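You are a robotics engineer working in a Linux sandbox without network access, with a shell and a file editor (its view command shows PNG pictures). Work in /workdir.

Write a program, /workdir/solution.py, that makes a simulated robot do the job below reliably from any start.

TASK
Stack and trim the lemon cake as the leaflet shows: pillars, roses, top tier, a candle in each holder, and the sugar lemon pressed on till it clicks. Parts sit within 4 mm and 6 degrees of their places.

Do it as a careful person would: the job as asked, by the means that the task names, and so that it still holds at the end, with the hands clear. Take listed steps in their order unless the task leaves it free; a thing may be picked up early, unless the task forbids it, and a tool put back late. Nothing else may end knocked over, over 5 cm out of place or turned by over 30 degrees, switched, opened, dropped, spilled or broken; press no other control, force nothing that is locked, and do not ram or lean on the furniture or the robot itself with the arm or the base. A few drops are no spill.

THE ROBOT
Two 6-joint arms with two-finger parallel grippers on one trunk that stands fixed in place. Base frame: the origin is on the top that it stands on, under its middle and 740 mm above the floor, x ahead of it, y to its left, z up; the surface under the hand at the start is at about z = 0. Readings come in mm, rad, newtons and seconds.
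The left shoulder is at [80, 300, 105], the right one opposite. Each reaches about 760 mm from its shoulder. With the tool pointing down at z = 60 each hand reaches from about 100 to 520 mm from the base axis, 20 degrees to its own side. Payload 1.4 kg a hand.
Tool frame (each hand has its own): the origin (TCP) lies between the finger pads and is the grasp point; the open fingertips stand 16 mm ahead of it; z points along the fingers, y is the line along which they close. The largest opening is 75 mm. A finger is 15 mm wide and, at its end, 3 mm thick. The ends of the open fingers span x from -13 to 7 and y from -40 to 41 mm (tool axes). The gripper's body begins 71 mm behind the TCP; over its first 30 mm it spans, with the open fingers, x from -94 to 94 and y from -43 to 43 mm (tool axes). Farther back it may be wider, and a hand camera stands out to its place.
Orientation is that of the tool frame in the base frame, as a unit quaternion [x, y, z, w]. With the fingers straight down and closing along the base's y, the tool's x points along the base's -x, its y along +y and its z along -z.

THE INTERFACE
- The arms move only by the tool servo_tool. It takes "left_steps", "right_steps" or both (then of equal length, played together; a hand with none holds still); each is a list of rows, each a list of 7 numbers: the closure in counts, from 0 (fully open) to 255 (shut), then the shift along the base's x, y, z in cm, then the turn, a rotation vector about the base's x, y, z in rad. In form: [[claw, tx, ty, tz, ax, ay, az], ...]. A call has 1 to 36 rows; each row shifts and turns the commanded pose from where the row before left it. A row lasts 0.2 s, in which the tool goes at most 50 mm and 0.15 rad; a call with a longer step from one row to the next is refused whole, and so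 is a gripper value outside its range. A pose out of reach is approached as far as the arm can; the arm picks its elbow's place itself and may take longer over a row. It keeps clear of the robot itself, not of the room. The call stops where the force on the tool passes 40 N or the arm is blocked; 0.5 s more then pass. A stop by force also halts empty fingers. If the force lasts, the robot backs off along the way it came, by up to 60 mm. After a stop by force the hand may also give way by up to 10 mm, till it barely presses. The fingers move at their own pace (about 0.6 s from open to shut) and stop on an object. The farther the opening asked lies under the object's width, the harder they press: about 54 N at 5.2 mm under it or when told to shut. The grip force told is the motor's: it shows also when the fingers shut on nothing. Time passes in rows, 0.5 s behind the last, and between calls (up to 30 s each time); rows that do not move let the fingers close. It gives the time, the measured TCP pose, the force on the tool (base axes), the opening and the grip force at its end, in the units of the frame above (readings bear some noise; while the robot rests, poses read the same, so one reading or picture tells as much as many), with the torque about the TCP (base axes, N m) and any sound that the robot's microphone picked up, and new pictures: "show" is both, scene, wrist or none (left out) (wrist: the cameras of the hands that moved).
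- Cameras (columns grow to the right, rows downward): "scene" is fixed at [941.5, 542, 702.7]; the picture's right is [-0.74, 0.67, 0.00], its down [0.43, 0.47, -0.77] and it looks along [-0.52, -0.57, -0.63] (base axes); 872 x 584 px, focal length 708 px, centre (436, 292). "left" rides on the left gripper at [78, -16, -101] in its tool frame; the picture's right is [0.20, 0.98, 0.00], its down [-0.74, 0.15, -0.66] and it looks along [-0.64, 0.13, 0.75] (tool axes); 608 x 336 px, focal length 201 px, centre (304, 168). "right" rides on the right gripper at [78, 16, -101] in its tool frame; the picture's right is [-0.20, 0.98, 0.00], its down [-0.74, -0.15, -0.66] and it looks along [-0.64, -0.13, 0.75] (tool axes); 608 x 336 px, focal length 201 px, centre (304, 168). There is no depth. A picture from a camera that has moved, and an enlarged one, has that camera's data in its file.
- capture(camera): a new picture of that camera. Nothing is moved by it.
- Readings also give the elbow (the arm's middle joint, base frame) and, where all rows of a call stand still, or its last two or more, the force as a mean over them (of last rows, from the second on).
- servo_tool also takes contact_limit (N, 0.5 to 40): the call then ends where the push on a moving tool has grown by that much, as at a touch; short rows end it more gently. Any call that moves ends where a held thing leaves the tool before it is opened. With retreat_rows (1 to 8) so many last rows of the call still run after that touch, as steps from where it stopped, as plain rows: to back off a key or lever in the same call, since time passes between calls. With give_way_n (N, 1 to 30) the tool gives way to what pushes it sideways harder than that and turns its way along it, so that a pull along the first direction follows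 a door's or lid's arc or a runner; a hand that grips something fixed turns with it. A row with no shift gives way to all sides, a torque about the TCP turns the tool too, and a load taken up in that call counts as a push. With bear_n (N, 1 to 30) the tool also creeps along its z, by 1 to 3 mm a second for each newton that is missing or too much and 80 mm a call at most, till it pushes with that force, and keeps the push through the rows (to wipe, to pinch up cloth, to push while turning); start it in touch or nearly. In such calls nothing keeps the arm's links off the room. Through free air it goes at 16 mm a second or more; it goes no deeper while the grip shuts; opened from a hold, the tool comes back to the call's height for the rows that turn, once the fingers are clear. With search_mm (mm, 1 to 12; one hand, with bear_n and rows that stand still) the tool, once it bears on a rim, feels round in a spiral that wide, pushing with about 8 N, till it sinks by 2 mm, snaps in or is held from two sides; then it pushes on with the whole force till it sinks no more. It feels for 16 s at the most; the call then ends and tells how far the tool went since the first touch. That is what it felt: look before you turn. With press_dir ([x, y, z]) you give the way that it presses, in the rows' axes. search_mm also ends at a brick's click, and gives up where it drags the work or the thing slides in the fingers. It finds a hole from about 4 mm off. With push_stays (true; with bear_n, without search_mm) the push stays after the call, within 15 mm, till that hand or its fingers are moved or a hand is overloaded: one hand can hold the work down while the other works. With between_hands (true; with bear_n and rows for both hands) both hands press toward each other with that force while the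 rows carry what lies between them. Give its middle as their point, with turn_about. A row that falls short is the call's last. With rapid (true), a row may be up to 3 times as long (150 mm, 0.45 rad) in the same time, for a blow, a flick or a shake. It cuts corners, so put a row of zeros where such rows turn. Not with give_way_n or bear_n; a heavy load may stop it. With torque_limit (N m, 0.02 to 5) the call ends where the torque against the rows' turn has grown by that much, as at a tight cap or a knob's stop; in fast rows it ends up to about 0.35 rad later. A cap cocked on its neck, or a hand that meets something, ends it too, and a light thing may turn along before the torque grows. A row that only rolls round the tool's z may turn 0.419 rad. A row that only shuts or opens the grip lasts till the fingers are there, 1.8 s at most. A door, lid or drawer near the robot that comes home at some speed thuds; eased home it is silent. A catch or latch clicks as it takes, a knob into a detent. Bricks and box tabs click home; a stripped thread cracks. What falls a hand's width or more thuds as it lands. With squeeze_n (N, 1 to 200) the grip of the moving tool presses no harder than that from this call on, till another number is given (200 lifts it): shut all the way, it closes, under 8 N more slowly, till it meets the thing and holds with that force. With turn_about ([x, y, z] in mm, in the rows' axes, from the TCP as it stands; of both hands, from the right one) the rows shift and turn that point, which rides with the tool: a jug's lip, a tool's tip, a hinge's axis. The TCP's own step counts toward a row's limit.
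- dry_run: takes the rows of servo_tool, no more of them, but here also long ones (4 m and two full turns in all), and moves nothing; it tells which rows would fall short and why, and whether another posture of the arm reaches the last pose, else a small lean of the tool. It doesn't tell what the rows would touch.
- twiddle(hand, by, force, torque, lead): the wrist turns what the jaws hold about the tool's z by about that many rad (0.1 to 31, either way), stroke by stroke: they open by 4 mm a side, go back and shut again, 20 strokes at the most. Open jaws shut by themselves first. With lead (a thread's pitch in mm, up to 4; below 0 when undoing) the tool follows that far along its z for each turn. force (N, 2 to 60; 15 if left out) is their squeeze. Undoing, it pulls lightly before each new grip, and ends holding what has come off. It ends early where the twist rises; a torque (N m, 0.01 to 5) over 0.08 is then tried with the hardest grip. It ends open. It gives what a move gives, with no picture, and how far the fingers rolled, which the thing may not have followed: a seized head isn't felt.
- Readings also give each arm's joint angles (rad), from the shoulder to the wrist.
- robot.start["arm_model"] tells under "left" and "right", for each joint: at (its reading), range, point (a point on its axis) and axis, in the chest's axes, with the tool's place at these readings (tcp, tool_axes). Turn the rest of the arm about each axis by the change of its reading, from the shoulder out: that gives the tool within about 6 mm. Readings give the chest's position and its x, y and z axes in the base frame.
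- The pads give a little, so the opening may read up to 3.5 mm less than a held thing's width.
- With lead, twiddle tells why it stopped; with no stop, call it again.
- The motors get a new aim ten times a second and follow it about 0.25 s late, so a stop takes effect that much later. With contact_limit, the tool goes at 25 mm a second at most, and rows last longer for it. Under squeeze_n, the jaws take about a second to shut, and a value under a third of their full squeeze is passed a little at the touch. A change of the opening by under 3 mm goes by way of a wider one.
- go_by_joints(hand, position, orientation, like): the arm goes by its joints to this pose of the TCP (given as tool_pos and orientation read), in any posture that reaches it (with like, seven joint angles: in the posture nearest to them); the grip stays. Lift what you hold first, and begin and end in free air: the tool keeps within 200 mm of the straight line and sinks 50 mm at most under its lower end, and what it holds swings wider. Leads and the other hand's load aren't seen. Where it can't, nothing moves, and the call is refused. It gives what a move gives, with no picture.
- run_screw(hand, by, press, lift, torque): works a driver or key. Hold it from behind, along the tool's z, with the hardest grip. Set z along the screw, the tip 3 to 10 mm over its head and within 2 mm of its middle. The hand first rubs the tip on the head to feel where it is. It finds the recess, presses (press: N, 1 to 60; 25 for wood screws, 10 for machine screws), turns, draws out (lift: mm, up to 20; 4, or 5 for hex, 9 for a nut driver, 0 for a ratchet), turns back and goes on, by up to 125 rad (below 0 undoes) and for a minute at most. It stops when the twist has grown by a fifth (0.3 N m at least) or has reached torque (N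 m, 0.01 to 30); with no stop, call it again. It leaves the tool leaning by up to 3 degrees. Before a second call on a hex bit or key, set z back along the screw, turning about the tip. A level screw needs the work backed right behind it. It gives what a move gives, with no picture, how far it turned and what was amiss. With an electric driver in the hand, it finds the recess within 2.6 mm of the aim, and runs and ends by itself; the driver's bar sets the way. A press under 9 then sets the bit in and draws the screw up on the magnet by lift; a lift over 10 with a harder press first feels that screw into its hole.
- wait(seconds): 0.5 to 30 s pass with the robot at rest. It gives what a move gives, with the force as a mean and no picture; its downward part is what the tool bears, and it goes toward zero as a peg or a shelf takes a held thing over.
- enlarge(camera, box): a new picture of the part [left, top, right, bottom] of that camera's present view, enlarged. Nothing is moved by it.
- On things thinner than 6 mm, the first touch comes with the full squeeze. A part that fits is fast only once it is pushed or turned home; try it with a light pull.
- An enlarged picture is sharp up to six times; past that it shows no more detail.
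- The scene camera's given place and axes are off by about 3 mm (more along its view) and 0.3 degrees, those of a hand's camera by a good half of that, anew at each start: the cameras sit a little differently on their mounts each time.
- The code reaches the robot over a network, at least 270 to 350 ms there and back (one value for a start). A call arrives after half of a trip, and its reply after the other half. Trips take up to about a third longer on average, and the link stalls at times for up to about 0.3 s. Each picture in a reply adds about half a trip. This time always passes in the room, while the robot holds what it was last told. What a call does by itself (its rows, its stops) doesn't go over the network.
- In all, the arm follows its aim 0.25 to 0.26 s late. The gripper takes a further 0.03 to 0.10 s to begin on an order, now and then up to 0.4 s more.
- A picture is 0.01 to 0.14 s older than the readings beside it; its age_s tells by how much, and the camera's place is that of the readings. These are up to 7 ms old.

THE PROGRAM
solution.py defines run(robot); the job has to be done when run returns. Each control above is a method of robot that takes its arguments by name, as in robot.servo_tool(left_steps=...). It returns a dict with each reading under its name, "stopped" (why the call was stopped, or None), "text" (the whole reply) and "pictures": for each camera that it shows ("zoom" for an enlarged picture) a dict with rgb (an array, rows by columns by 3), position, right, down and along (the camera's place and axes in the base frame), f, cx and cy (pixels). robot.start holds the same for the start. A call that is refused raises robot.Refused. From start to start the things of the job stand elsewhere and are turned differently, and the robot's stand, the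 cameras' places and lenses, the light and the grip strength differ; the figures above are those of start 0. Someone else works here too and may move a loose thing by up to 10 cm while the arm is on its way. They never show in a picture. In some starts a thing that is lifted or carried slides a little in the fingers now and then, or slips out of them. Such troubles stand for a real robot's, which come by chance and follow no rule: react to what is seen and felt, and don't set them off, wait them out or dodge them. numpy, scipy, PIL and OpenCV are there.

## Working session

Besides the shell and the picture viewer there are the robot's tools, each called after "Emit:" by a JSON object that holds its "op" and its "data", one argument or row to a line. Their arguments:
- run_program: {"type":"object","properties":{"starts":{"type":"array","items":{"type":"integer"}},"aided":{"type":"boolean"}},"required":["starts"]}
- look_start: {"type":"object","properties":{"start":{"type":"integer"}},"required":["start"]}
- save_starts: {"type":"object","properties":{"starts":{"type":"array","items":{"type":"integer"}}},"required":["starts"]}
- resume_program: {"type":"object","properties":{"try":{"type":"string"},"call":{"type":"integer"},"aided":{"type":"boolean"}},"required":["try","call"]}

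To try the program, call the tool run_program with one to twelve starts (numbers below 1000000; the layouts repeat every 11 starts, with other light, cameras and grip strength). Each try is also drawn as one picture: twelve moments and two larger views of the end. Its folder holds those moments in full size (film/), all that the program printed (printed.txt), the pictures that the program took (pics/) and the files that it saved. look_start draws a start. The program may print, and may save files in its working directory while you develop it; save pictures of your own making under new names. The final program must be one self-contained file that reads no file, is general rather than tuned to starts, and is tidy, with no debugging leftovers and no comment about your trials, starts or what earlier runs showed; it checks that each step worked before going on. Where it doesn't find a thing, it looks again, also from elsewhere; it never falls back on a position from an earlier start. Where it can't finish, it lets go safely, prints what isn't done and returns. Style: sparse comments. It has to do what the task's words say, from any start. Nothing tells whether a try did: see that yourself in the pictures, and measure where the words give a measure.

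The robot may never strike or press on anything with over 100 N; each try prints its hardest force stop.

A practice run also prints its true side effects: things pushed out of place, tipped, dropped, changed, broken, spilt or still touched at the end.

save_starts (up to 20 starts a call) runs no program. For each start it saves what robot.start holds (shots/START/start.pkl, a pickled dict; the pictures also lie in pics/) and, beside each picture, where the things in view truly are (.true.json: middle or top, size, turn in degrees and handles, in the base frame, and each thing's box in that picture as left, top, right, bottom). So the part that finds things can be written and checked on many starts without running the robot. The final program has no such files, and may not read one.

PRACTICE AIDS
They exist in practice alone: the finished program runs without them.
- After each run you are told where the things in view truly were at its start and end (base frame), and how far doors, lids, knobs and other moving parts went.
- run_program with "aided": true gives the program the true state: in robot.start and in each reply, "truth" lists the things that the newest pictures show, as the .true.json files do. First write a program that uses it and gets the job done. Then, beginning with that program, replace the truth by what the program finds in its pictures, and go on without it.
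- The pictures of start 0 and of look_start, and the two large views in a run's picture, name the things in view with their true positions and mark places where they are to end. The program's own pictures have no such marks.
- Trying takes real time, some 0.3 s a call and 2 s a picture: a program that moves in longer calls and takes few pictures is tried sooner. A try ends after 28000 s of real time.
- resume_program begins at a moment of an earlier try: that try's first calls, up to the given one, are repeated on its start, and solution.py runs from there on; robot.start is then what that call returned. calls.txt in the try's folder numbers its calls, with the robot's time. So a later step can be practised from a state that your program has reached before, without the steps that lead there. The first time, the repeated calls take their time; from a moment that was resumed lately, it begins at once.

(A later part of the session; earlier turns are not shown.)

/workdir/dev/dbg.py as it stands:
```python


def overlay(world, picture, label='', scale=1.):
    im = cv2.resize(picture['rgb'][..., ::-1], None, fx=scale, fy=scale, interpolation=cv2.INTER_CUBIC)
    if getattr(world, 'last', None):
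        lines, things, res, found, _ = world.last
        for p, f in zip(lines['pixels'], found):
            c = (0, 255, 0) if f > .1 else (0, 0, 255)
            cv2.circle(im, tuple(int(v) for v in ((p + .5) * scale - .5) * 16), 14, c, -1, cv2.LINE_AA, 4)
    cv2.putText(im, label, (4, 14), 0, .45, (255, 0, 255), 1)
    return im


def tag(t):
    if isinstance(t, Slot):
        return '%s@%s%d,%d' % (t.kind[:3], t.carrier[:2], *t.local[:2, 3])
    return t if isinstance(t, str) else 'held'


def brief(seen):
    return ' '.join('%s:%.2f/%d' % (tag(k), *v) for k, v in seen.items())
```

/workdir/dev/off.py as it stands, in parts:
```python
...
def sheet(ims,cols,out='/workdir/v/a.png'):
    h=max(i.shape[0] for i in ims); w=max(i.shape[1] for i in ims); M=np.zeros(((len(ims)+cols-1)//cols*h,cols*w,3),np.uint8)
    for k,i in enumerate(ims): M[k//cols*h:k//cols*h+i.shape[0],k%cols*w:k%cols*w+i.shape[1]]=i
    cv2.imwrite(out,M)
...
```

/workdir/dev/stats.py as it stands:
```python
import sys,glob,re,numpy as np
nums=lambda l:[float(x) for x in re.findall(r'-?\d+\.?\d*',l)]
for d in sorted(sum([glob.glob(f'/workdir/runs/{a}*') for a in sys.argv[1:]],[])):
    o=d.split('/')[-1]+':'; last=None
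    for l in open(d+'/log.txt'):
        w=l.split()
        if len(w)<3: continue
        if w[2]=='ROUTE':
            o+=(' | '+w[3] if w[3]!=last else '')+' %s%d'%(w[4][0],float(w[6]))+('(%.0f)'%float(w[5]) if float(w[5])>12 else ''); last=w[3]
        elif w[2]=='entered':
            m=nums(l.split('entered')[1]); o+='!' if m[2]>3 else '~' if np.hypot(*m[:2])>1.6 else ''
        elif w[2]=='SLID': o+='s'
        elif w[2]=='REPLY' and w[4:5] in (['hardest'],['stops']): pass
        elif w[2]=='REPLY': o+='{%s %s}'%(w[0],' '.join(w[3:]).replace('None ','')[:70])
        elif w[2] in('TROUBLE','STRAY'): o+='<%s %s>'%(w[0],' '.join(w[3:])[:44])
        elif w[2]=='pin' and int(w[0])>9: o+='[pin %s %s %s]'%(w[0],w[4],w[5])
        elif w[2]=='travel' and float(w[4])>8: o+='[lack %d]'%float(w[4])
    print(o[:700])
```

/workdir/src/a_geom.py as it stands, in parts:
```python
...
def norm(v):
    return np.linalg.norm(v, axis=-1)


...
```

Emit:
{"op": "run_program", "data": {
  "starts": [66,67,68,69,70,71,72,74,75,76,84]
}}

```text
start 66: the program ran to its end; ended at 2251 s after 1266 calls; force stops 0; side effects: none; picture: runs/027_start66/film.png
truly, at the start (base frame, mm): bottom cake tier middle [467.0, -14.0, 33.0], turned 82.0 degrees; cake pillar middle [444.0, -275.0, 49.0], turned 97.0 degrees; cake pillar middle [438.0, -220.0, 49.0], turned 97.0 degrees; cake pillar middle [385.0, -282.0, 49.0], turned 97.0 degrees; cake pillar middle [378.0, -228.0, 49.0], turned 97.0 degrees; sugar rose middle [509.0, 185.0, 25.0], turned 85.0 degrees; sugar rose middle [515.0, 255.0, 25.0], turned 85.0 degrees; sugar rose middle [521.0, 325.0, 25.0], turned 85.0 degrees; sugar rose middle [460.0, 190.0, 25.0], turned 85.0 degrees; sugar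 rose middle [465.0, 259.0, 25.0], turned 85.0 degrees; sugar rose middle [471.0, 329.0, 25.0], turned 85.0 degrees; top cake tier middle [467.0, -378.0, 82.0], turned 97.0 degrees; candle holder middle [406.0, 182.0, 22.0], turned 85.0 degrees; cake candle middle [356.0, 186.0, 38.0], turned 85.0 degrees; candle holder middle [410.0, 236.0, 22.0], turned 85.0 degrees; cake candle middle [361.0, 241.0, 38.0], turned 85.0 degrees
truly, at the end (base frame, mm): bottom cake tier middle [467.0, -14.0, 33.0], turned 82.0 degrees; cake pillar middle [491.0, -46.0, 79.0], turned -174.0 degrees; cake pillar middle [435.0, -39.0, 79.0], turned -167.0 degrees; cake pillar middle [499.0, 10.0, 79.0], turned -129.0 degrees; sugar rose middle [477.0, 55.0, 66.0], turned 67.0 degrees; sugar rose middle [412.0, 28.0, 66.0], turned 73.0 degrees; sugar rose middle [532.0, 12.0, 66.0], turned -13.0 degrees; sugar rose middle [523.0, -57.0, 66.0], turned 141.0 degrees; sugar rose middle [403.0, -40.0, 66.0], turned 83.0 degrees; sugar rose middle [458.0, -83.0, 66.0], turned 62.0 degrees; top cake tier middle [467.0, -15.0, 159.0], turned 172.0 degrees; candle holder middle [463.0, -50.0, 164.0], turned 0.0 degrees; cake candle middle [501.0, -21.0, 200.0], turned 105.0 degrees; candle holder middle [472.0, 18.0, 164.0], turned 82.0 degrees; cake candle middle [472.0, 17.0, 200.0], turned 104.0 degrees; candle holder middle [434.0, -11.0, 164.0], turned 115.0 degrees
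Not done: lemon (1 of 1 not in place)
real 4025 s

start 67: the program ran to its end; ended at 1130 s after 681 calls; force stops 0; side effects: none; picture: runs/027_start67/film.png
truly, at the start (base frame, mm): bottom cake tier middle [501.0, 70.0, 33.0], turned 79.0 degrees; cake pillar middle [448.0, -232.0, 49.0], turned 92.0 degrees; cake pillar middle [446.0, -177.0, 49.0], turned 92.0 degrees; cake pillar middle [388.0, -234.0, 49.0], turned 92.0 degrees; cake pillar middle [386.0, -179.0, 49.0], turned 92.0 degrees; sugar rose middle [514.0, 294.0, 25.0], turned 81.0 degrees; sugar rose middle [525.0, 363.0, 25.0], turned 81.0 degrees; sugar rose middle [537.0, 432.0, 25.0], turned 81.0 degrees; sugar rose middle [465.0, 302.0, 25.0], turned 81.0 degrees; sugar rose middle [476.0, 371.0, 25.0], turned 81.0 degrees; sugar rose middle [487.0, 440.0, 25.0], turned 81.0 degrees; top cake tier middle [461.0, -337.0, 82.0], turned 92.0 degrees; candle holder middle [410.0, 299.0, 22.0], turned 81.0 degrees; cake candle middle [361.0, 307.0, 38.0], turned 81.0 degrees; candle holder middle [419.0, 353.0, 22.0], turned 81.0 degrees; cake candle middle [370.0, 361.0, 38.0], turned 81.0 degrees
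truly, at the end (base frame, mm): bottom cake tier middle [501.0, 70.0, 33.0], turned 79.0 degrees; cake pillar middle [480.0, 103.0, 79.0], turned 109.0 degrees; cake pillar middle [524.0, 37.0, 79.0], turned -177.0 degrees; cake pillar middle [535.0, 92.0, 79.0], turned 128.0 degrees; sugar rose middle [568.0, 93.0, 66.0], turned 64.0 degrees; sugar rose middle [449.0, 116.0, 66.0], turned 41.0 degrees; sugar rose middle [554.0, 25.0, 66.0], turned 87.0 degrees; sugar rose middle [515.0, 139.0, 66.0], turned 38.0 degrees; sugar rose middle [436.0, 48.0, 66.0], turned 63.0 degrees; top cake tier middle [502.0, 70.0, 159.0], turned -101.0 degrees; candle holder middle [468.0, 77.0, 164.0], turned 0.0 degrees; cake candle middle [468.0, 76.0, 200.0], turned 127.0 degrees; candle holder middle [495.0, 36.0, 164.0], turned -3.0 degrees; cake candle middle [495.0, 36.0, 200.0], turned -31.0 degrees; candle holder middle [509.0, 103.0, 164.0], turned -4.0 degrees; cake candle middle [509.0, 103.0, 200.0], turned 92.0 degrees
real 2261 s

start 68: the program ran to its end; ended at 1062 s after 626 calls; force stops 0; side effects: none; picture: runs/027_start68/film.png
truly, at the start (base frame, mm): bottom cake tier middle [397.0, 141.0, 33.0], turned 87.0 degrees; cake pillar middle [400.0, -131.0, 49.0], turned 105.0 degrees; cake pillar middle [386.0, -78.0, 49.0], turned 105.0 degrees; cake pillar middle [342.0, -146.0, 49.0], turned 105.0 degrees; cake pillar middle [328.0, -93.0, 49.0], turned 105.0 degrees; sugar rose middle [467.0, 341.0, 25.0], turned 80.0 degrees; sugar rose middle [479.0, 410.0, 25.0], turned 80.0 degrees; sugar rose middle [491.0, 479.0, 25.0], turned 80.0 degrees; sugar rose middle [418.0, 349.0, 25.0], turned 80.0 degrees; sugar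 rose middle [430.0, 418.0, 25.0], turned 80.0 degrees; sugar rose middle [441.0, 487.0, 25.0], turned 80.0 degrees; top cake tier middle [437.0, -230.0, 82.0], turned 105.0 degrees; candle holder middle [364.0, 346.0, 22.0], turned 80.0 degrees; cake candle middle [314.0, 354.0, 38.0], turned 80.0 degrees; candle holder middle [373.0, 400.0, 22.0], turned 80.0 degrees; cake candle middle [323.0, 408.0, 38.0], turned 80.0 degrees
truly, at the end (base frame, mm): bottom cake tier middle [397.0, 141.0, 33.0], turned 87.0 degrees; cake pillar middle [424.0, 111.0, 79.0], turned -164.0 degrees; cake pillar middle [367.0, 114.0, 79.0], turned 64.0 degrees; cake pillar middle [426.0, 168.0, 79.0], turned 107.0 degrees; sugar rose middle [456.0, 103.0, 66.0], turned 64.0 degrees; sugar rose middle [460.0, 173.0, 66.0], turned 75.0 degrees; sugar rose middle [393.0, 71.0, 66.0], turned 8.0 degrees; sugar rose middle [401.0, 211.0, 66.0], turned 45.0 degrees; sugar rose middle [335.0, 110.0, 66.0], turned 74.0 degrees; top cake tier middle [397.0, 141.0, 159.0], turned 87.0 degrees; candle holder middle [363.0, 142.0, 164.0], turned 128.0 degrees; cake candle middle [363.0, 142.0, 200.0], turned 102.0 degrees; candle holder middle [395.0, 107.0, 164.0], turned 101.0 degrees; cake candle middle [395.0, 107.0, 200.0], turned 98.0 degrees; candle holder middle [431.0, 138.0, 164.0], turned 42.0 degrees; cake candle middle [399.0, 174.0, 200.0], turned 85.0 degrees
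real 2174 s

start 69: the program ran to its end; ended at 1394 s after 846 calls; force stops 0; side effects: none; picture: runs/027_start69/film.png
truly, at the start (base frame, mm): bottom cake tier middle [474.0, -37.0, 33.0], turned 63.0 degrees; cake pillar middle [424.0, -320.0, 49.0], turned 82.0 degrees; cake pillar middle [432.0, -266.0, 49.0], turned 82.0 degrees; cake pillar middle [365.0, -312.0, 49.0], turned 82.0 degrees; cake pillar middle [372.0, -257.0, 49.0], turned 82.0 degrees; sugar rose middle [520.0, 182.0, 25.0], turned 82.0 degrees; sugar rose middle [529.0, 251.0, 25.0], turned 82.0 degrees; sugar rose middle [539.0, 321.0, 25.0], turned 82.0 degrees; sugar rose middle [470.0, 189.0, 25.0], turned 82.0 degrees; sugar rose middle [480.0, 258.0, 25.0], turned 82.0 degrees; sugar rose middle [490.0, 328.0, 25.0], turned 82.0 degrees; top cake tier middle [419.0, -426.0, 82.0], turned 82.0 degrees; candle holder middle [416.0, 184.0, 22.0], turned 82.0 degrees; cake candle middle [366.0, 191.0, 38.0], turned 82.0 degrees; candle holder middle [424.0, 238.0, 22.0], turned 82.0 degrees; cake candle middle [374.0, 245.0, 38.0], turned 82.0 degrees
truly, at the end (base frame, mm): bottom cake tier middle [474.0, -37.0, 33.0], turned 63.0 degrees; cake pillar middle [486.0, -75.0, 79.0], turned -155.0 degrees; cake pillar middle [512.0, -24.0, 79.0], turned 166.0 degrees; cake pillar middle [461.0, 1.0, 79.0], turned 174.0 degrees; sugar rose middle [543.0, -33.0, 66.0], turned 48.0 degrees; sugar rose middle [436.0, 22.0, 66.0], turned 50.0 degrees; sugar rose middle [405.0, -40.0, 66.0], turned 29.0 degrees; sugar rose middle [443.0, -99.0, 66.0], turned 71.0 degrees; sugar rose middle [512.0, -95.0, 66.0], turned 123.0 degrees; sugar rose middle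 [506.0, 25.0, 66.0], turned 22.0 degrees; top cake tier middle [473.0, -36.0, 159.0], turned 63.0 degrees; candle holder middle [503.0, -51.0, 164.0], turned 133.0 degrees; cake candle middle [489.0, -7.0, 200.0], turned 1.0 degrees; candle holder middle [458.0, -67.0, 164.0], turned -10.0 degrees; cake candle middle [443.0, -22.0, 200.0], turned -29.0 degrees; candle holder middle [443.0, -22.0, 164.0], turned 49.0 degrees
real 2674 s

start 70: the program ran to its end; ended at 1341 s after 812 calls; force stops 0; side effects: none; picture: runs/027_start70/film.png
truly, at the start (base frame, mm): bottom cake tier middle [489.0, -43.0, 33.0], turned 73.0 degrees; cake pillar middle [427.0, -294.0, 49.0], turned 101.0 degrees; cake pillar middle [417.0, -240.0, 49.0], turned 101.0 degrees; cake pillar middle [368.0, -306.0, 49.0], turned 101.0 degrees; cake pillar middle [358.0, -252.0, 49.0], turned 101.0 degrees; sugar rose middle [539.0, 196.0, 25.0], turned 101.0 degrees; sugar rose middle [526.0, 265.0, 25.0], turned 101.0 degrees; sugar rose middle [513.0, 334.0, 25.0], turned 101.0 degrees; sugar rose middle [490.0, 187.0, 25.0], turned 101.0 degrees; sugar rose middle [477.0, 256.0, 25.0], turned 101.0 degrees; sugar rose middle [464.0, 325.0, 25.0], turned 101.0 degrees; top cake tier middle [456.0, -396.0, 82.0], turned 101.0 degrees; candle holder middle [440.0, 165.0, 22.0], turned 101.0 degrees; cake candle middle [391.0, 156.0, 38.0], turned 101.0 degrees; candle holder middle [430.0, 219.0, 22.0], turned 101.0 degrees; cake candle middle [380.0, 210.0, 38.0], turned 101.0 degrees
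truly, at the end (base frame, mm): bottom cake tier middle [489.0, -43.0, 33.0], turned 73.0 degrees; cake pillar middle [525.0, -24.0, 79.0], turned -132.0 degrees; cake pillar middle [508.0, -78.0, 79.0], turned -160.0 degrees; cake pillar middle [471.0, -7.0, 79.0], turned 65.0 degrees; sugar rose middle [510.0, 24.0, 66.0], turned 62.0 degrees; sugar rose middle [469.0, -109.0, 66.0], turned 106.0 degrees; sugar rose middle [558.0, -28.0, 66.0], turned 164.0 degrees; sugar rose middle [442.0, 9.0, 66.0], turned 70.0 degrees; sugar rose middle [537.0, -94.0, 66.0], turned 179.0 degrees; top cake tier middle [490.0, -43.0, 159.0], turned 163.0 degrees; candle holder middle [523.0, -54.0, 164.0], turned 125.0 degrees; cake candle middle [480.0, -76.0, 200.0], turned -6.0 degrees; candle holder middle [458.0, -34.0, 164.0], turned 92.0 degrees; cake candle middle [523.0, -55.0, 200.0], turned 0.0 degrees; candle holder middle [480.0, -76.0, 164.0], turned 93.0 degrees; cake candle middle [501.0, -11.0, 200.0], turned 136.0 degrees
real 2650 s

start 71: the program ran to its end; ended at 1380 s after 867 calls; force stops 0; side effects: none; picture: runs/027_start71/film.png
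truly, at the start (base frame, mm): bottom cake tier middle [487.0, -89.0, 33.0], turned 75.0 degrees; cake pillar middle [461.0, -340.0, 49.0], turned 92.0 degrees; cake pillar middle [459.0, -285.0, 49.0], turned 92.0 degrees; cake pillar middle [401.0, -343.0, 49.0], turned 92.0 degrees; cake pillar middle [399.0, -288.0, 49.0], turned 92.0 degrees; sugar rose middle [517.0, 211.0, 25.0], turned 77.0 degrees; sugar rose middle [532.0, 279.0, 25.0], turned 77.0 degrees; sugar rose middle [548.0, 347.0, 25.0], turned 77.0 degrees; sugar rose middle [468.0, 222.0, 25.0], turned 77.0 degrees; sugar rose middle [484.0, 290.0, 25.0], turned 77.0 degrees; sugar rose middle [499.0, 358.0, 25.0], turned 77.0 degrees; top cake tier middle [475.0, -445.0, 82.0], turned 92.0 degrees; candle holder middle [414.0, 221.0, 22.0], turned 77.0 degrees; cake candle middle [365.0, 232.0, 38.0], turned 77.0 degrees; candle holder middle [426.0, 275.0, 22.0], turned 77.0 degrees; cake candle middle [377.0, 286.0, 38.0], turned 77.0 degrees
truly, at the end (base frame, mm): bottom cake tier middle [488.0, -88.0, 33.0], turned 75.0 degrees; cake pillar middle [522.0, -69.0, 79.0], turned 140.0 degrees; cake pillar middle [507.0, -123.0, 79.0], turned 79.0 degrees; cake pillar middle [467.0, -54.0, 79.0], turned 68.0 degrees; cake pillar middle [453.0, -109.0, 79.0], turned 58.0 degrees; sugar rose middle [538.0, -138.0, 66.0], turned 114.0 degrees; sugar rose middle [438.0, -39.0, 66.0], turned -14.0 degrees; sugar rose middle [420.0, -107.0, 66.0], turned 73.0 degrees; sugar rose middle [470.0, -156.0, 66.0], turned 43.0 degrees; sugar rose middle [506.0, -21.0, 66.0], turned 23.0 degrees; sugar rose middle [556.0, -70.0, 66.0], turned -37.0 degrees; top cake tier middle [487.0, -89.0,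 159.0], turned 165.0 degrees; candle holder middle [520.0, -97.0, 164.0], turned -15.0 degrees; cake candle middle [453.0, -81.0, 200.0], turned 78.0 degrees; candle holder middle [495.0, -57.0, 164.0], turned -27.0 degrees; cake candle middle [495.0, -57.0, 200.0], turned 90.0 degrees
real 2587 s

start 72: the program ran to its end; ended at 1144 s after 637 calls; force stops 0; side effects: none; picture: runs/027_start72/film.png
truly, at the start (base frame, mm): bottom cake tier middle [446.0, -28.0, 33.0], turned 94.0 degrees; cake pillar middle [432.0, -276.0, 49.0], turned 93.0 degrees; cake pillar middle [430.0, -221.0, 49.0], turned 93.0 degrees; cake pillar middle [372.0, -279.0, 49.0], turned 93.0 degrees; cake pillar middle [370.0, -224.0, 49.0], turned 93.0 degrees; sugar rose middle [546.0, 187.0, 25.0], turned 100.0 degrees; sugar rose middle [533.0, 256.0, 25.0], turned 100.0 degrees; sugar rose middle [520.0, 325.0, 25.0], turned 100.0 degrees; sugar rose middle [496.0, 178.0, 25.0], turned 100.0 degrees; sugar rose middle [484.0, 247.0, 25.0], turned 100.0 degrees; sugar rose middle [471.0, 315.0, 25.0], turned 100.0 degrees; top cake tier middle [447.0, -381.0, 82.0], turned 93.0 degrees; candle holder middle [447.0, 156.0, 22.0], turned 100.0 degrees; cake candle middle [397.0, 147.0, 38.0], turned 100.0 degrees; candle holder middle [437.0, 210.0, 22.0], turned 100.0 degrees; cake candle middle [387.0, 201.0, 38.0], turned 100.0 degrees
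truly, at the end (base frame, mm): bottom cake tier middle [445.0, -28.0, 33.0], turned 94.0 degrees; cake pillar middle [471.0, 2.0, 79.0], turned 97.0 degrees; cake pillar middle [475.0, -54.0, 79.0], turned 177.0 degrees; cake pillar middle [415.0, -2.0, 79.0], turned -170.0 degrees; sugar rose middle [508.0, -58.0, 66.0], turned 25.0 degrees; sugar rose middle [450.0, -97.0, 66.0], turned 93.0 degrees; sugar rose middle [383.0, 2.0, 66.0], turned 93.0 degrees; sugar rose middle [440.0, 42.0, 66.0], turned 81.0 degrees; sugar rose middle [387.0, -68.0, 66.0], turned 85.0 degrees; sugar rose middle [502.0, 12.0, 66.0], turned 35.0 degrees; top cake tier middle [445.0, -29.0, 159.0], turned -176.0 degrees; candle holder middle [443.0, 5.0, 164.0], turned 108.0 degrees; cake candle middle [479.0, -27.0, 200.0], turned 138.0 degrees; candle holder middle [411.0, -31.0, 164.0], turned 103.0 degrees; cake candle middle [447.0, -62.0, 200.0], turned 134.0 degrees; candle holder middle [447.0, -63.0, 164.0], turned 174.0 degrees
real 2206 s

start 74: the program ran to its end; ended at 1324 s after 795 calls; force stops 0; side effects: none; picture: runs/027_start74/film.png
truly, at the start (base frame, mm): bottom cake tier middle [466.0, -78.0, 33.0], turned 83.0 degrees; cake pillar middle [448.0, -336.0, 49.0], turned 88.0 degrees; cake pillar middle [450.0, -281.0, 49.0], turned 88.0 degrees; cake pillar middle [388.0, -334.0, 49.0], turned 88.0 degrees; cake pillar middle [390.0, -279.0, 49.0], turned 88.0 degrees; sugar rose middle [541.0, 171.0, 25.0], turned 94.0 degrees; sugar rose middle [537.0, 241.0, 25.0], turned 94.0 degrees; sugar rose middle [533.0, 311.0, 25.0], turned 94.0 degrees; sugar rose middle [491.0, 168.0, 25.0], turned 94.0 degrees; sugar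 rose middle [487.0, 238.0, 25.0], turned 94.0 degrees; sugar rose middle [483.0, 308.0, 25.0], turned 94.0 degrees; top cake tier middle [455.0, -441.0, 82.0], turned 88.0 degrees; candle holder middle [439.0, 153.0, 22.0], turned 94.0 degrees; cake candle middle [389.0, 150.0, 38.0], turned 94.0 degrees; candle holder middle [436.0, 208.0, 22.0], turned 94.0 degrees; cake candle middle [386.0, 204.0, 38.0], turned 94.0 degrees
truly, at the end (base frame, mm): bottom cake tier middle [466.0, -78.0, 33.0], turned 83.0 degrees; cake pillar middle [498.0, -54.0, 79.0], turned 80.0 degrees; cake pillar middle [490.0, -110.0, 79.0], turned 90.0 degrees; cake pillar middle [434.0, -103.0, 79.0], turned 64.0 degrees; sugar rose middle [474.0, -9.0, 66.0], turned 77.0 degrees; sugar rose middle [410.0, -36.0, 66.0], turned 75.0 degrees; sugar rose middle [402.0, -105.0, 66.0], turned 62.0 degrees; sugar rose middle [522.0, -120.0, 66.0], turned 71.0 degrees; sugar rose middle [458.0, -147.0, 66.0], turned 90.0 degrees; sugar rose middle [530.0, -50.0, 66.0], turned -9.0 degrees; top cake tier middle [467.0, -79.0, 159.0], turned 173.0 degrees; candle holder middle [462.0, -112.0, 164.0], turned 48.0 degrees; cake candle middle [463.0, -112.0, 200.0], turned 98.0 degrees; candle holder middle [471.0, -46.0, 164.0], turned 82.0 degrees; cake candle middle [472.0, -46.0, 200.0], turned 102.0 degrees; candle holder middle [433.0, -75.0, 164.0], turned 135.0 degrees
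real 2468 s

start 75: the program ran to its end; ended at 1150 s after 709 calls; force stops 0; side effects: none; picture: runs/027_start75/film.png
truly, at the start (base frame, mm): bottom cake tier middle [475.0, -15.0, 33.0], turned 108.0 degrees; cake pillar middle [452.0, -324.0, 49.0], turned 94.0 degrees; cake pillar middle [449.0, -269.0, 49.0], turned 94.0 degrees; cake pillar middle [392.0, -328.0, 49.0], turned 94.0 degrees; cake pillar middle [389.0, -273.0, 49.0], turned 94.0 degrees; sugar rose middle [517.0, 220.0, 25.0], turned 77.0 degrees; sugar rose middle [532.0, 288.0, 25.0], turned 77.0 degrees; sugar rose middle [548.0, 357.0, 25.0], turned 77.0 degrees; sugar rose middle [468.0, 231.0, 25.0], turned 77.0 degrees; sugar rose middle [484.0, 300.0, 25.0], turned 77.0 degrees; sugar rose middle [499.0, 368.0, 25.0], turned 77.0 degrees; top cake tier middle [469.0, -428.0, 82.0], turned 94.0 degrees; candle holder middle [414.0, 231.0, 22.0], turned 77.0 degrees; cake candle middle [365.0, 242.0, 38.0], turned 77.0 degrees; candle holder middle [426.0, 285.0, 22.0], turned 77.0 degrees; cake candle middle [377.0, 296.0, 38.0], turned 77.0 degrees
truly, at the end (base frame, mm): bottom cake tier middle [475.0, -15.0, 33.0], turned 108.0 degrees; cake pillar middle [494.0, 22.0, 79.0], turned -124.0 degrees; cake pillar middle [512.0, -32.0, 79.0], turned -158.0 degrees; cake pillar middle [458.0, -50.0, 79.0], turned 67.0 degrees; sugar rose middle [522.0, 37.0, 66.0], turned -37.0 degrees; sugar rose middle [408.0, -1.0, 66.0], turned 28.0 degrees; sugar rose middle [498.0, -81.0, 66.0], turned 60.0 degrees; sugar rose middle [544.0, -28.0, 66.0], turned -24.0 degrees; sugar rose middle [428.0, -67.0, 66.0], turned 60.0 degrees; sugar rose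 middle [454.0, 51.0, 66.0], turned 36.0 degrees; top cake tier middle [476.0, -14.0, 159.0], turned 108.0 degrees; candle holder middle [487.0, -46.0, 164.0], turned -41.0 degrees; cake candle middle [444.0, -25.0, 200.0], turned -27.0 degrees; candle holder middle [444.0, -25.0, 164.0], turned -43.0 degrees; cake candle middle [466.0, 18.0, 200.0], turned -35.0 degrees; candle holder middle [466.0, 18.0, 164.0], turned 46.0 degrees
real 2252 s

start 76: the program ran to its end; ended at 1072 s after 597 calls; force stops 0; side effects: none; picture: runs/027_start76/film.png
truly, at the start (base frame, mm): bottom cake tier middle [408.0, 66.0, 33.0], turned 86.0 degrees; cake pillar middle [420.0, -182.0, 49.0], turned 98.0 degrees; cake pillar middle [413.0, -127.0, 49.0], turned 98.0 degrees; cake pillar middle [361.0, -189.0, 49.0], turned 98.0 degrees; cake pillar middle [354.0, -135.0, 49.0], turned 98.0 degrees; sugar rose middle [534.0, 266.0, 25.0], turned 86.0 degrees; sugar rose middle [539.0, 335.0, 25.0], turned 86.0 degrees; sugar rose middle [544.0, 405.0, 25.0], turned 86.0 degrees; sugar rose middle [484.0, 269.0, 25.0], turned 86.0 degrees; sugar rose middle [489.0, 339.0, 25.0], turned 86.0 degrees; sugar rose middle [494.0, 409.0, 25.0], turned 86.0 degrees; top cake tier middle [444.0, -284.0, 82.0], turned 98.0 degrees; candle holder middle [430.0, 261.0, 22.0], turned 86.0 degrees; cake candle middle [380.0, 265.0, 38.0], turned 86.0 degrees; candle holder middle [434.0, 316.0, 22.0], turned 86.0 degrees; cake candle middle [384.0, 320.0, 38.0], turned 86.0 degrees
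truly, at the end (base frame, mm): bottom cake tier middle [408.0, 66.0, 33.0], turned 86.0 degrees; cake pillar middle [435.0, 37.0, 79.0], turned 98.0 degrees; cake pillar middle [438.0, 93.0, 79.0], turned 88.0 degrees; sugar rose middle [412.0, 136.0, 66.0], turned 63.0 degrees; sugar rose middle [471.0, 98.0, 66.0], turned 82.0 degrees; sugar rose middle [346.0, 35.0, 66.0], turned 98.0 degrees; sugar rose middle [404.0, -4.0, 66.0], turned 27.0 degrees; sugar rose middle [467.0, 28.0, 66.0], turned 55.0 degrees; top cake tier middle [409.0, 67.0, 159.0], turned 87.0 degrees; candle holder middle [411.0, 101.0, 164.0], turned 66.0 degrees; cake candle middle [376.0, 68.0, 200.0], turned -6.0 degrees; candle holder middle [375.0, 68.0, 164.0], turned 43.0 degrees; cake candle middle [411.0, 100.0, 200.0], turned -9.0 degrees; candle holder middle [407.0, 33.0, 164.0], turned 82.0 degrees; cake candle middle [408.0, 33.0, 200.0], turned -22.0 degrees; candle holder middle [443.0, 65.0, 164.0], turned 59.0 degrees
real 2202 s

start 84: the program ran to its end; ended at 1522 s after 859 calls; force stops 0; side effects: none; picture: runs/027_start84/film.png
truly, at the start (base frame, mm): bottom cake tier middle [491.0, -42.0, 33.0], turned 97.0 degrees; cake pillar middle [457.0, -304.0, 49.0], turned 117.0 degrees; cake pillar middle [431.0, -255.0, 49.0], turned 117.0 degrees; cake pillar middle [403.0, -332.0, 49.0], turned 117.0 degrees; cake pillar middle [378.0, -283.0, 49.0], turned 117.0 degrees; sugar rose middle [549.0, 169.0, 25.0], turned 99.0 degrees; sugar rose middle [538.0, 238.0, 25.0], turned 99.0 degrees; sugar rose middle [527.0, 307.0, 25.0], turned 99.0 degrees; sugar rose middle [499.0, 161.0, 25.0], turned 99.0 degrees; sugar rose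 middle [488.0, 230.0, 25.0], turned 99.0 degrees; sugar rose middle [477.0, 299.0, 25.0], turned 99.0 degrees; top cake tier middle [513.0, -393.0, 82.0], turned 117.0 degrees; candle holder middle [449.0, 140.0, 22.0], turned 99.0 degrees; cake candle middle [399.0, 133.0, 38.0], turned 99.0 degrees; candle holder middle [440.0, 195.0, 22.0], turned 99.0 degrees; cake candle middle [391.0, 187.0, 38.0], turned 99.0 degrees
truly, at the end (base frame, mm): bottom cake tier middle [492.0, -42.0, 33.0], turned 97.0 degrees; cake pillar middle [516.0, -10.0, 79.0], turned 161.0 degrees; cake pillar middle [524.0, -66.0, 79.0], turned 128.0 degrees; cake pillar middle [467.0, -74.0, 79.0], turned 80.0 degrees; sugar rose middle [484.0, 27.0, 66.0], turned 134.0 degrees; sugar rose middle [548.0, 0.0, 66.0], turned 47.0 degrees; sugar rose middle [436.0, -84.0, 66.0], turned 92.0 degrees; sugar rose middle [501.0, -111.0, 66.0], turned 85.0 degrees; sugar rose middle [557.0, -69.0, 66.0], turned 49.0 degrees; top cake tier middle [492.0, -42.0, 159.0], turned -172.0 degrees; candle holder middle [487.0, -9.0, 164.0], turned 56.0 degrees; cake candle middle [459.0, -47.0, 200.0], turned 126.0 degrees; candle holder middle [459.0, -47.0, 164.0], turned 103.0 degrees; cake candle middle [487.0, -9.0, 200.0], turned 14.0 degrees; candle holder middle [496.0, -76.0, 164.0], turned 142.0 degrees; cake candle middle [496.0, -76.0, 200.0], turned 136.0 degrees
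real 2843 s
```

```bash
cd /workdir; python dev/stats.py 027; echo; sed -n '/ROUTE lemon/,$p' runs/027_start66/log.txt | grep -v " obs \|leaflet \[\|check cake\|travel\|bearings\|INSPECT" | head -70 | cut -c1-150
```

```text
027_start66: | pillar r60 r50 r60s r45 | rose l45(21)! r55(16) l25(20) l65(15) l45 r40 l25 l45 l30 | tier r55<450 the place of the tier is not seen where it s> r45s | holder l55 l55 l40 l45 | candle l50 l55 l45~ l45 | lemon r50<748 the place of the lemon is not seen where it > r60<765 the place of the lemon is not seen where it > r50(16)<782 the place of the lemon is not seen where it > r65(19)<799 the place of the lemon is not seen where it > r45(25)<816 the place of the lemon is not seen where it > r60(28)<833 the place of the lemon is not seen where it > r45(35)<850 the place of the lemon is not seen where it > r65(38)<867 the place of the lemon is not seen where it > r55(43)<884 the plac
027_start67: | pillar l60 r60 r55 l35 r55 | rose l50(24) l55(23) r65(14) l25 l55 l30 l30 | tier r65ss | holder l50 l40 l45 l35 | candle l50 l40 l45 l40 | lemon r60{673 heard: snap}
027_start68: | pillar l60 r50 r55 l25 r55 | rose l15 l20 l25 l30 l20 l25 | tier r65s | holder l25 l25 l30 l25 | candle l30 l30 l30 l30 | lemon r60~{618 heard: snap}
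027_start69: | pillar r45~s l40 r50 r65~s~ss r45 | rose l50 l45(15) r45! l30 l45 r40 l30 l45 | tier r50~ | holder l40 r45 l40 l50 l35! | candle l55 l45 l50 l40 | lemon r55{838 heard: snap}
027_start70: | pillar r50 r35 r50 r40 | rose l55(22) r50(14) l40(23) r70(18)! l55 r40 l30 l55 l35 | tier r45 | holder l45 r45 l45 r45 l45 l45 | candle l55 l55 l50 l45 | lemon r50{804 heard: snap}
027_start71: | pillar r45 r40s r40s r30 | rose l50(21) r60(15) l40(25) l70(20) l50 r40 l40 l50 r45 l45 | tier r45 | holder l55 r45 l55 r35 l50 l50 | candle l60 l55 r50 l55 l55 | lemon r50{859 heard: snap}
027_start72: | pillar r55 r40s r45 r35 | rose l30(31) l65(25) l55(15) l30(16) r40 l30 l40(12) l25 | tier r45 | holder l55 l55 l40 l40 | candle l50 l50 l40 l40 | lemon r60{629 heard: snap}
027_start74: | pillar r45 r35 r35 r25 | rose l45(18) r50(15) l40(20) l70(14) l45 r35 l40 l45 r40 l45 | tier r40 | holder l55 l45 r45 l45 l55 | candle l60 l50 r45 l50 l55 | lemon r45{787 heard: snap}
027_start75: | pillar r45 r55 r40 r45 | rose l25(20) l70(15) l45 r40 l55(13) l45 r40 l25 l45 | tier r50 | holder l45 l50 l35 l45 | candle l50 l55 l40 l50 | lemon r55{701 heard: snap}
027_start76: | pillar l65~ r50 r65ss r45 | rose l20 l15 l30 l25 l25 l25 | tier r55 | holder l30 l35 l25 l30 | candle l35 l35 l30 l30 | lemon r60{589 heard: snap}
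027_start84: | pillar r45 r35 r40 r35 | rose l45(33) r40(37){185 the right upper arm leant on something, up to 5 N}<186 the right arm touches the leaflet> l55(19) l45 r40 l50s l45 r40 l45 | tier r45<450 the place of the tier is not seen where it s> | holder l55~ r60 l55 r40 l55 l55(14) | candle l60 r50 l60 r40 l55 l55 | lemon r55{851 heard: snap}

 745  1268 ROUTE lemon right 3.89 50.00 lem@bl3,-100 lem@ti0,0
 748  1278 look right 0.55 40.00 0.00 0 0.55 40.00
 748  1278 look right 0.55 40.00 0.00 0 0.55 40.00
 748  1278 look right 0.53 40.00 0.00 0 0.53 40.00
 748  1278 TROUBLE the place of the lemon is not seen where it should be
 762  1304 ROUTE lemon right 8.20 60.00 lem@bl3,-100 lem@ti0,0
 765  1309 look right 0.55 40.00 0.00 0 0.55 40.00
 765  1309 look right 0.57 40.00 0.00 0 0.57 40.00
 765  1309 look right 0.57 40.00 0.00 0 0.57 40.00
 765  1309 TROUBLE the place of the lemon is not seen where it should be
 779  1335 ROUTE lemon right 15.56 50.00 lem@bl3,-100 lem@ti0,0
 782  1340 look right 0.50 40.00 0.00 0 0.50 40.00
 782  1340 look right 0.53 40.00 0.00 0 0.53 40.00
 782  1340 look right 0.53 40.00 0.00 0 0.53 40.00
 782  1340 TROUBLE the place of the lemon is not seen where it should be
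 796  1366 ROUTE lemon right 19.22 65.00 lem@bl3,-100 lem@ti0,0
 799  1371 look right 0.47 40.00 0.00 0 0.47 40.00
 799  1371 look right 0.50 40.00 0.00 0 0.50 40.00
 799  1371 look right 0.50 40.00 0.00 0 0.50 40.00
 799  1371 TROUBLE the place of the lemon is not seen where it should be
 813  1397 ROUTE lemon right 25.15 45.00 lem@bl3,-100 lem@ti0,0
 816  1402 look right 0.57 40.00 0.00 0 0.57 40.00
 816  1402 look right 0.60 40.00 0.00 0 0.60 40.00
 816  1402 look right 0.57 40.00 0.00 0 0.57 40.00
 816  1402 TROUBLE the place of the lemon is not seen where it should be
 830  1428 ROUTE lemon right 28.31 60.00 lem@bl3,-100 lem@ti0,0
 833  1433 look right 0.55 40.00 0.00 0 0.55 40.00
 833  1433 look right 0.55 40.00 0.00 0 0.55 40.00
 833  1433 look right 0.55 40.00 0.00 0 0.55 40.00
 833  1433 TROUBLE the place of the lemon is not seen where it should be
 847  1459 ROUTE lemon right 35.33 45.00 lem@bl3,-100 lem@ti0,0
 850  1465 look right 0.57 40.00 0.00 0 0.57 40.00
 850  1465 look right 0.53 40.00 0.00 0 0.53 40.00
 850  1465 look right 0.53 40.00 0.00 0 0.53 40.00
 850  1465 TROUBLE the place of the lemon is not seen where it should be
 864  1490 ROUTE lemon right 37.55 65.00 lem@bl3,-100 lem@ti0,0
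 867  1496 look right 0.40 40.00 0.00 0 0.40 40.00
 867  1496 look right 0.38 40.00 0.00 0 0.38 40.00
 867  1496 look right 0.33 40.00 0.00 0 0.33 40.00
 867  1496 TROUBLE the place of the lemon is not seen where it should be
 881  1521 ROUTE lemon right 43.30 55.00 lem@bl3,-100 lem@ti0,0
 884  1526 look right 0.50 40.00 0.00 0 0.50 40.00
 884  1526 look right 0.53 40.00 0.00 0 0.53 40.00
 884  1526 look right 0.50 40.00 0.00 0 0.50 40.00
 884  1526 TROUBLE the place of the lemon is not seen where it should be
 898  1552 ROUTE lemon right 48.91 45.00 lem@bl3,-100 lem@ti0,0
 901  1557 look right 0.38 40.00 0.00 0 0.38 40.00
 901  1557 look right 0.35 40.00 0.00 0 0.35 40.00
 901  1557 look right 0.35 40.00 0.00 0 0.35 40.00
 901  1557 TROUBLE the place of the lemon is not seen where it should be
 916  1583 ROUTE lemon right 51.13 65.00 lem@bl3,-100 lem@ti0,0
 919  1594 look right 0.53 40.00 0.00 0 0.53 40.00
 919  1594 look right 0.53 40.00 0.00 0 0.53 40.00
 919  1594 look right 0.50 40.00 0.00 0 0.50 40.00
 919  1594 TROUBLE the place of the lemon is not seen where it should be
 933  1620 ROUTE lemon right 57.95 40.00 lem@bl3,-100 lem@ti0,0
 936  1626 look right 0.35 40.00 0.00 0 0.35 40.00
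 936  1626 look right 0.35 40.00 0.00 0 0.35 40.00
 936  1626 look right 0.38 40.00 0.00 0 0.38 40.00
 936  1626 TROUBLE the place of the lemon is not seen where it should be
 950  1652 ROUTE lemon right 60.69 55.00 lem@bl3,-100 lem@ti0,0
 953  1657 look right 0.33 40.00 0.00 0 0.33 40.00
 953  1657 look right 0.33 40.00 0.00 0 0.33 40.00
 953  1657 look right 0.35 40.00 0.00 0 0.35 40.00
 953  1657 TROUBLE the place of the lemon is not seen where it should be
 967  1684 ROUTE lemon right 64.68 65.00 lem@bl3,-100 lem@ti0,0
 970  1690 look right 0.30 40.00 0.00 0 0.30 40.00
 970  1690 look right 0.33 40.00 0.00 0 0.33 40.00
 970  1690 look right 0.30 40.00 0.00 0 0.30 40.00
 970  1690 TROUBLE the place of the lemon is not seen where it should be
```

```bash
cd /workdir; f=runs/027_start66/log.txt; grep -n "obs" $f | awk '$2==748||$2==765||$2==782||$2==450' ; sed -n '/ROUTE tier/,/ROUTE holder/p' $f | grep -v " obs \|leaflet \[\|travel\|INSPECT" | head -24 | cut -c1-150; cd dev; python - <<'EOF'
from off import *
import re
def first(d,call):
    for l in open(d+'/log.txt'):
        w=l.split()
        if len(w)>3 and w[0]==str(call) and w[2]=='obs': return int(w[3])
ims=[]
for d,c in (('027_start66',748),('027_start66',765),('027_start66',450),('027_start84',450)):
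    d='/workdir/runs/'+d; n=first(d,c)
    ims+= [cv2.resize(cv2.imread(f'{d}/o{n:03d}.jpg'),None,fx=1.5,fy=1.5)]
sheet(ims,2)
EOF
```

```text
657: 450   782   obs 232 right 3.8
659: 450   782   obs 233 right 2.5
661: 450   782   obs 234 right 2.7
1172: 748  1278   obs 427 right 1.1
1174: 748  1278   obs 428 right 0.4
1176: 748  1278   obs 429 right 0.5
1207: 765  1309   obs 441 right 2.7
1209: 765  1309   obs 442 right 1.2
1211: 765  1309   obs 443 right 1.4
1242: 782  1340   obs 455 right 1.2
1244: 782  1340   obs 456 right 0.6
1246: 782  1340   obs 457 right 0.6
 441   766 ROUTE tier right 1.48 55.00 tie@bl-132,-40 tie@ca0,0
 443   774 check cake 0.90/268 tray 0.80/154 block 0.98/53 tier 1.00/72 lemon 1.00/19
 444   774 look right 0.99 141.00 0.00 0 0.99 141.00
 446   778 look right 0.68 142.00 0.00 0 0.68 142.00
 448   781 at grasp [ 0.27 -0.32  0.08]
 450   782 look right 0.46 137.00 0.00 0 0.46 137.00
 450   782 look right 0.45 138.00 0.00 0 0.45 138.00
 450   782 look right 0.44 136.00 0.00 0 0.44 136.00
 450   782 TROUBLE the place of the tier is not seen where it should be
 455   792 check cake 0.90/268 tray 0.80/154 block 1.00/75 tier 1.00/78 lemon 1.00/19
 460   798 check cake 0.90/268 tray 0.80/154 block 0.99/74 tier 1.00/77 lemon 1.00/19
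 461   798 bearings right block [  0.83 103.  ]
 463   803 check cake 0.90/268 tray 0.80/154 block 0.99/74 tier 1.00/78 lemon 1.00/19
 464   803 bearings right cake [  0.83 551.  ]
 466   810 ROUTE tier right 6.14 45.00 tie@bl-132,-40 tie@ca0,0
 468   815 check cake 0.90/268 tray 0.81/154 block 1.00/56 tier 1.00/57 lemon 1.00/19
 469   815 look right 0.95 129.00 0.00 0 0.95 129.00
 471   819 look right 0.92 156.00 0.00 0 0.92 156.00
 473   822 at grasp [0.44 0.56 0.13]
 475   824 look right 0.80 137.00 0.00 0 0.80 137.00
 475   824 grasped 13.10 [0.99 0.02 5.75] 0.00
 479   831 place 1.87
 481   838 check cake 0.88/177 tray 0.80/138 block 1.00/75 lemon 1.00/19
 482   838 look right 0.89 9.00 0.67 118.00 0.00 0
```

View /workdir/v/a.png

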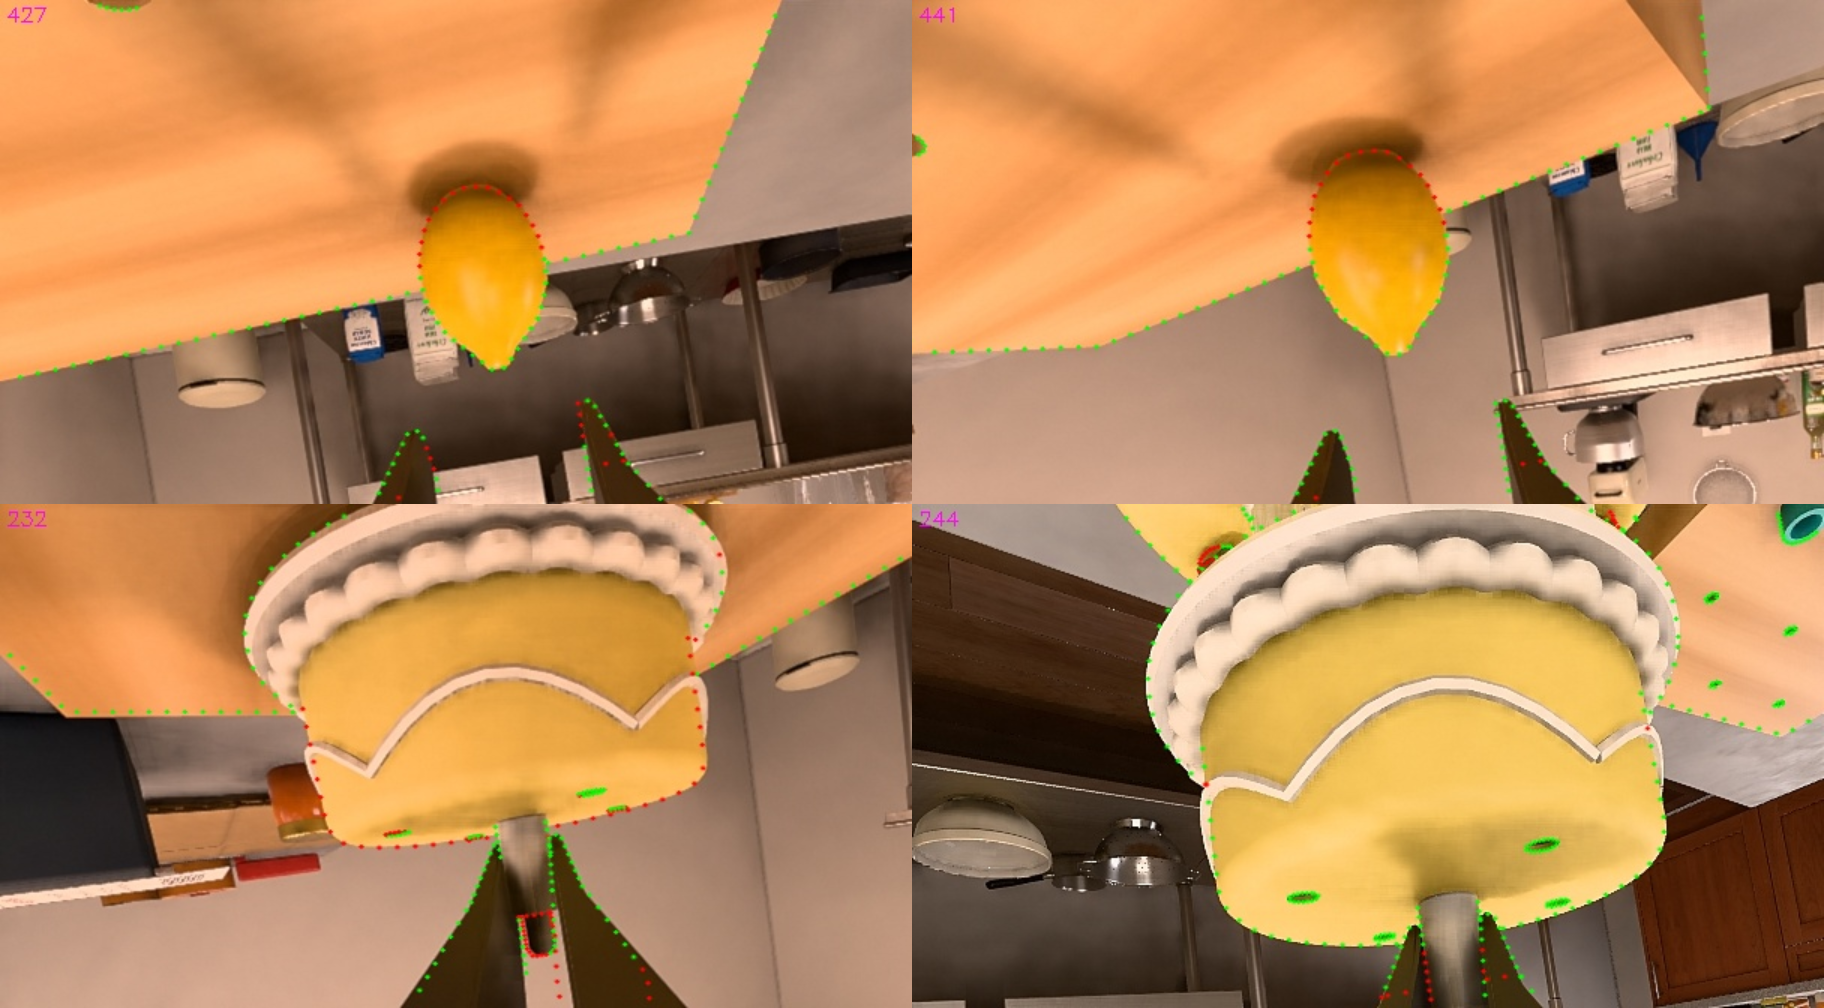

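```bash
cd /workdir/dev; cat > cast.py <<'EOF'
from off import *
def balance(rgb):
    px=np.float32(rgb).reshape(-1,3); px=px[(px.min(1)>50)&(px.max(1)<245)]
    tint=np.log(px/px.mean(1,keepdims=True)); mid=np.zeros(3)
    for r in (.3,.15,.08,.05): mid=np.median(tint[norm(tint-mid)<r],0)
    return np.exp(mid),(norm(tint-mid)<.05).sum()/rgb[...,0].size
if __name__=='__main__':
    seen={}
    for d in sorted(glob.glob('/workdir/runs/0[12]*'))+sorted(glob.glob('/workdir/shots/*')):
        n=int(d.split('start')[-1].split('/')[-1].split('_')[0])
        if glob.glob(d+'/pics/000_left.png'): seen[n]=d
    rows=[]
    for n,d in sorted(seen.items()):
        r=[balance(cv2.imread(f'{d}/pics/000_{c}.png')[...,::-1]) for c in ('scene','left','right')]
        rows.append([n]+[v for g,s in r for v in (g[0]/g[1],g[2]/g[1],s)])
    rows=np.array(rows); print(len(rows)); print(np.percentile(rows[:,1:],[0,10,50,90,100],axis=0)); print(rows[np.argsort(-rows[:,[1,4,7]].max(1))[:6]]);  print(rows[np.argsort(rows[:,[1,4,7]].min(1))[:4]])
    ims=[cv2.resize(cv2.imread(f'{seen[n]}/pics/000_{c}.png'),(456,252)) for n in (66,int(rows[rows[:,7].argmin(),0]),int(rows[rows[:,6].argmin(),0])) for c in ('scene','left','right')]; sheet(ims,3)
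EOF
python cast.py
```

```text
76
[[0.95 0.93 0.29 0.96 0.94 0.3  0.97 0.81 0.35]
 [1.   0.95 0.34 0.99 0.96 0.31 0.99 0.93 0.41]
 [1.02 0.97 0.39 1.02 0.97 0.36 1.03 0.96 0.45]
 [1.05 1.   0.44 1.05 0.99 0.41 1.07 0.99 0.51]
 [1.08 1.02 0.53 1.08 1.03 0.48 1.24 1.03 0.54]]
[[66.    1.04  0.97  0.35  1.    1.    0.31  1.24  0.87  0.45]
 [84.    1.05  0.96  0.33  1.06  0.96  0.31  1.12  0.92  0.5 ]
 [ 7.    0.95  1.    0.38  1.01  0.98  0.31  1.1   0.92  0.52]
 [57.    1.08  0.93  0.47  1.04  0.95  0.4   1.1   0.94  0.35]
 [61.    1.02  0.97  0.37  1.    1.    0.35  1.1   0.93  0.42]
 [69.    1.03  0.96  0.41  1.03  0.97  0.33  1.08  0.91  0.4 ]]
[[ 7.    0.95  1.    0.38  1.01  0.98  0.31  1.1   0.92  0.52]
 [18.    0.96  1.01  0.31  1.02  0.96  0.32  0.98  1.01  0.53]
 [48.    0.96  1.01  0.34  1.01  0.97  0.37  1.04  0.98  0.46]
 [38.    1.01  0.99  0.37  0.96  1.    0.41  1.    0.98  0.49]]
```

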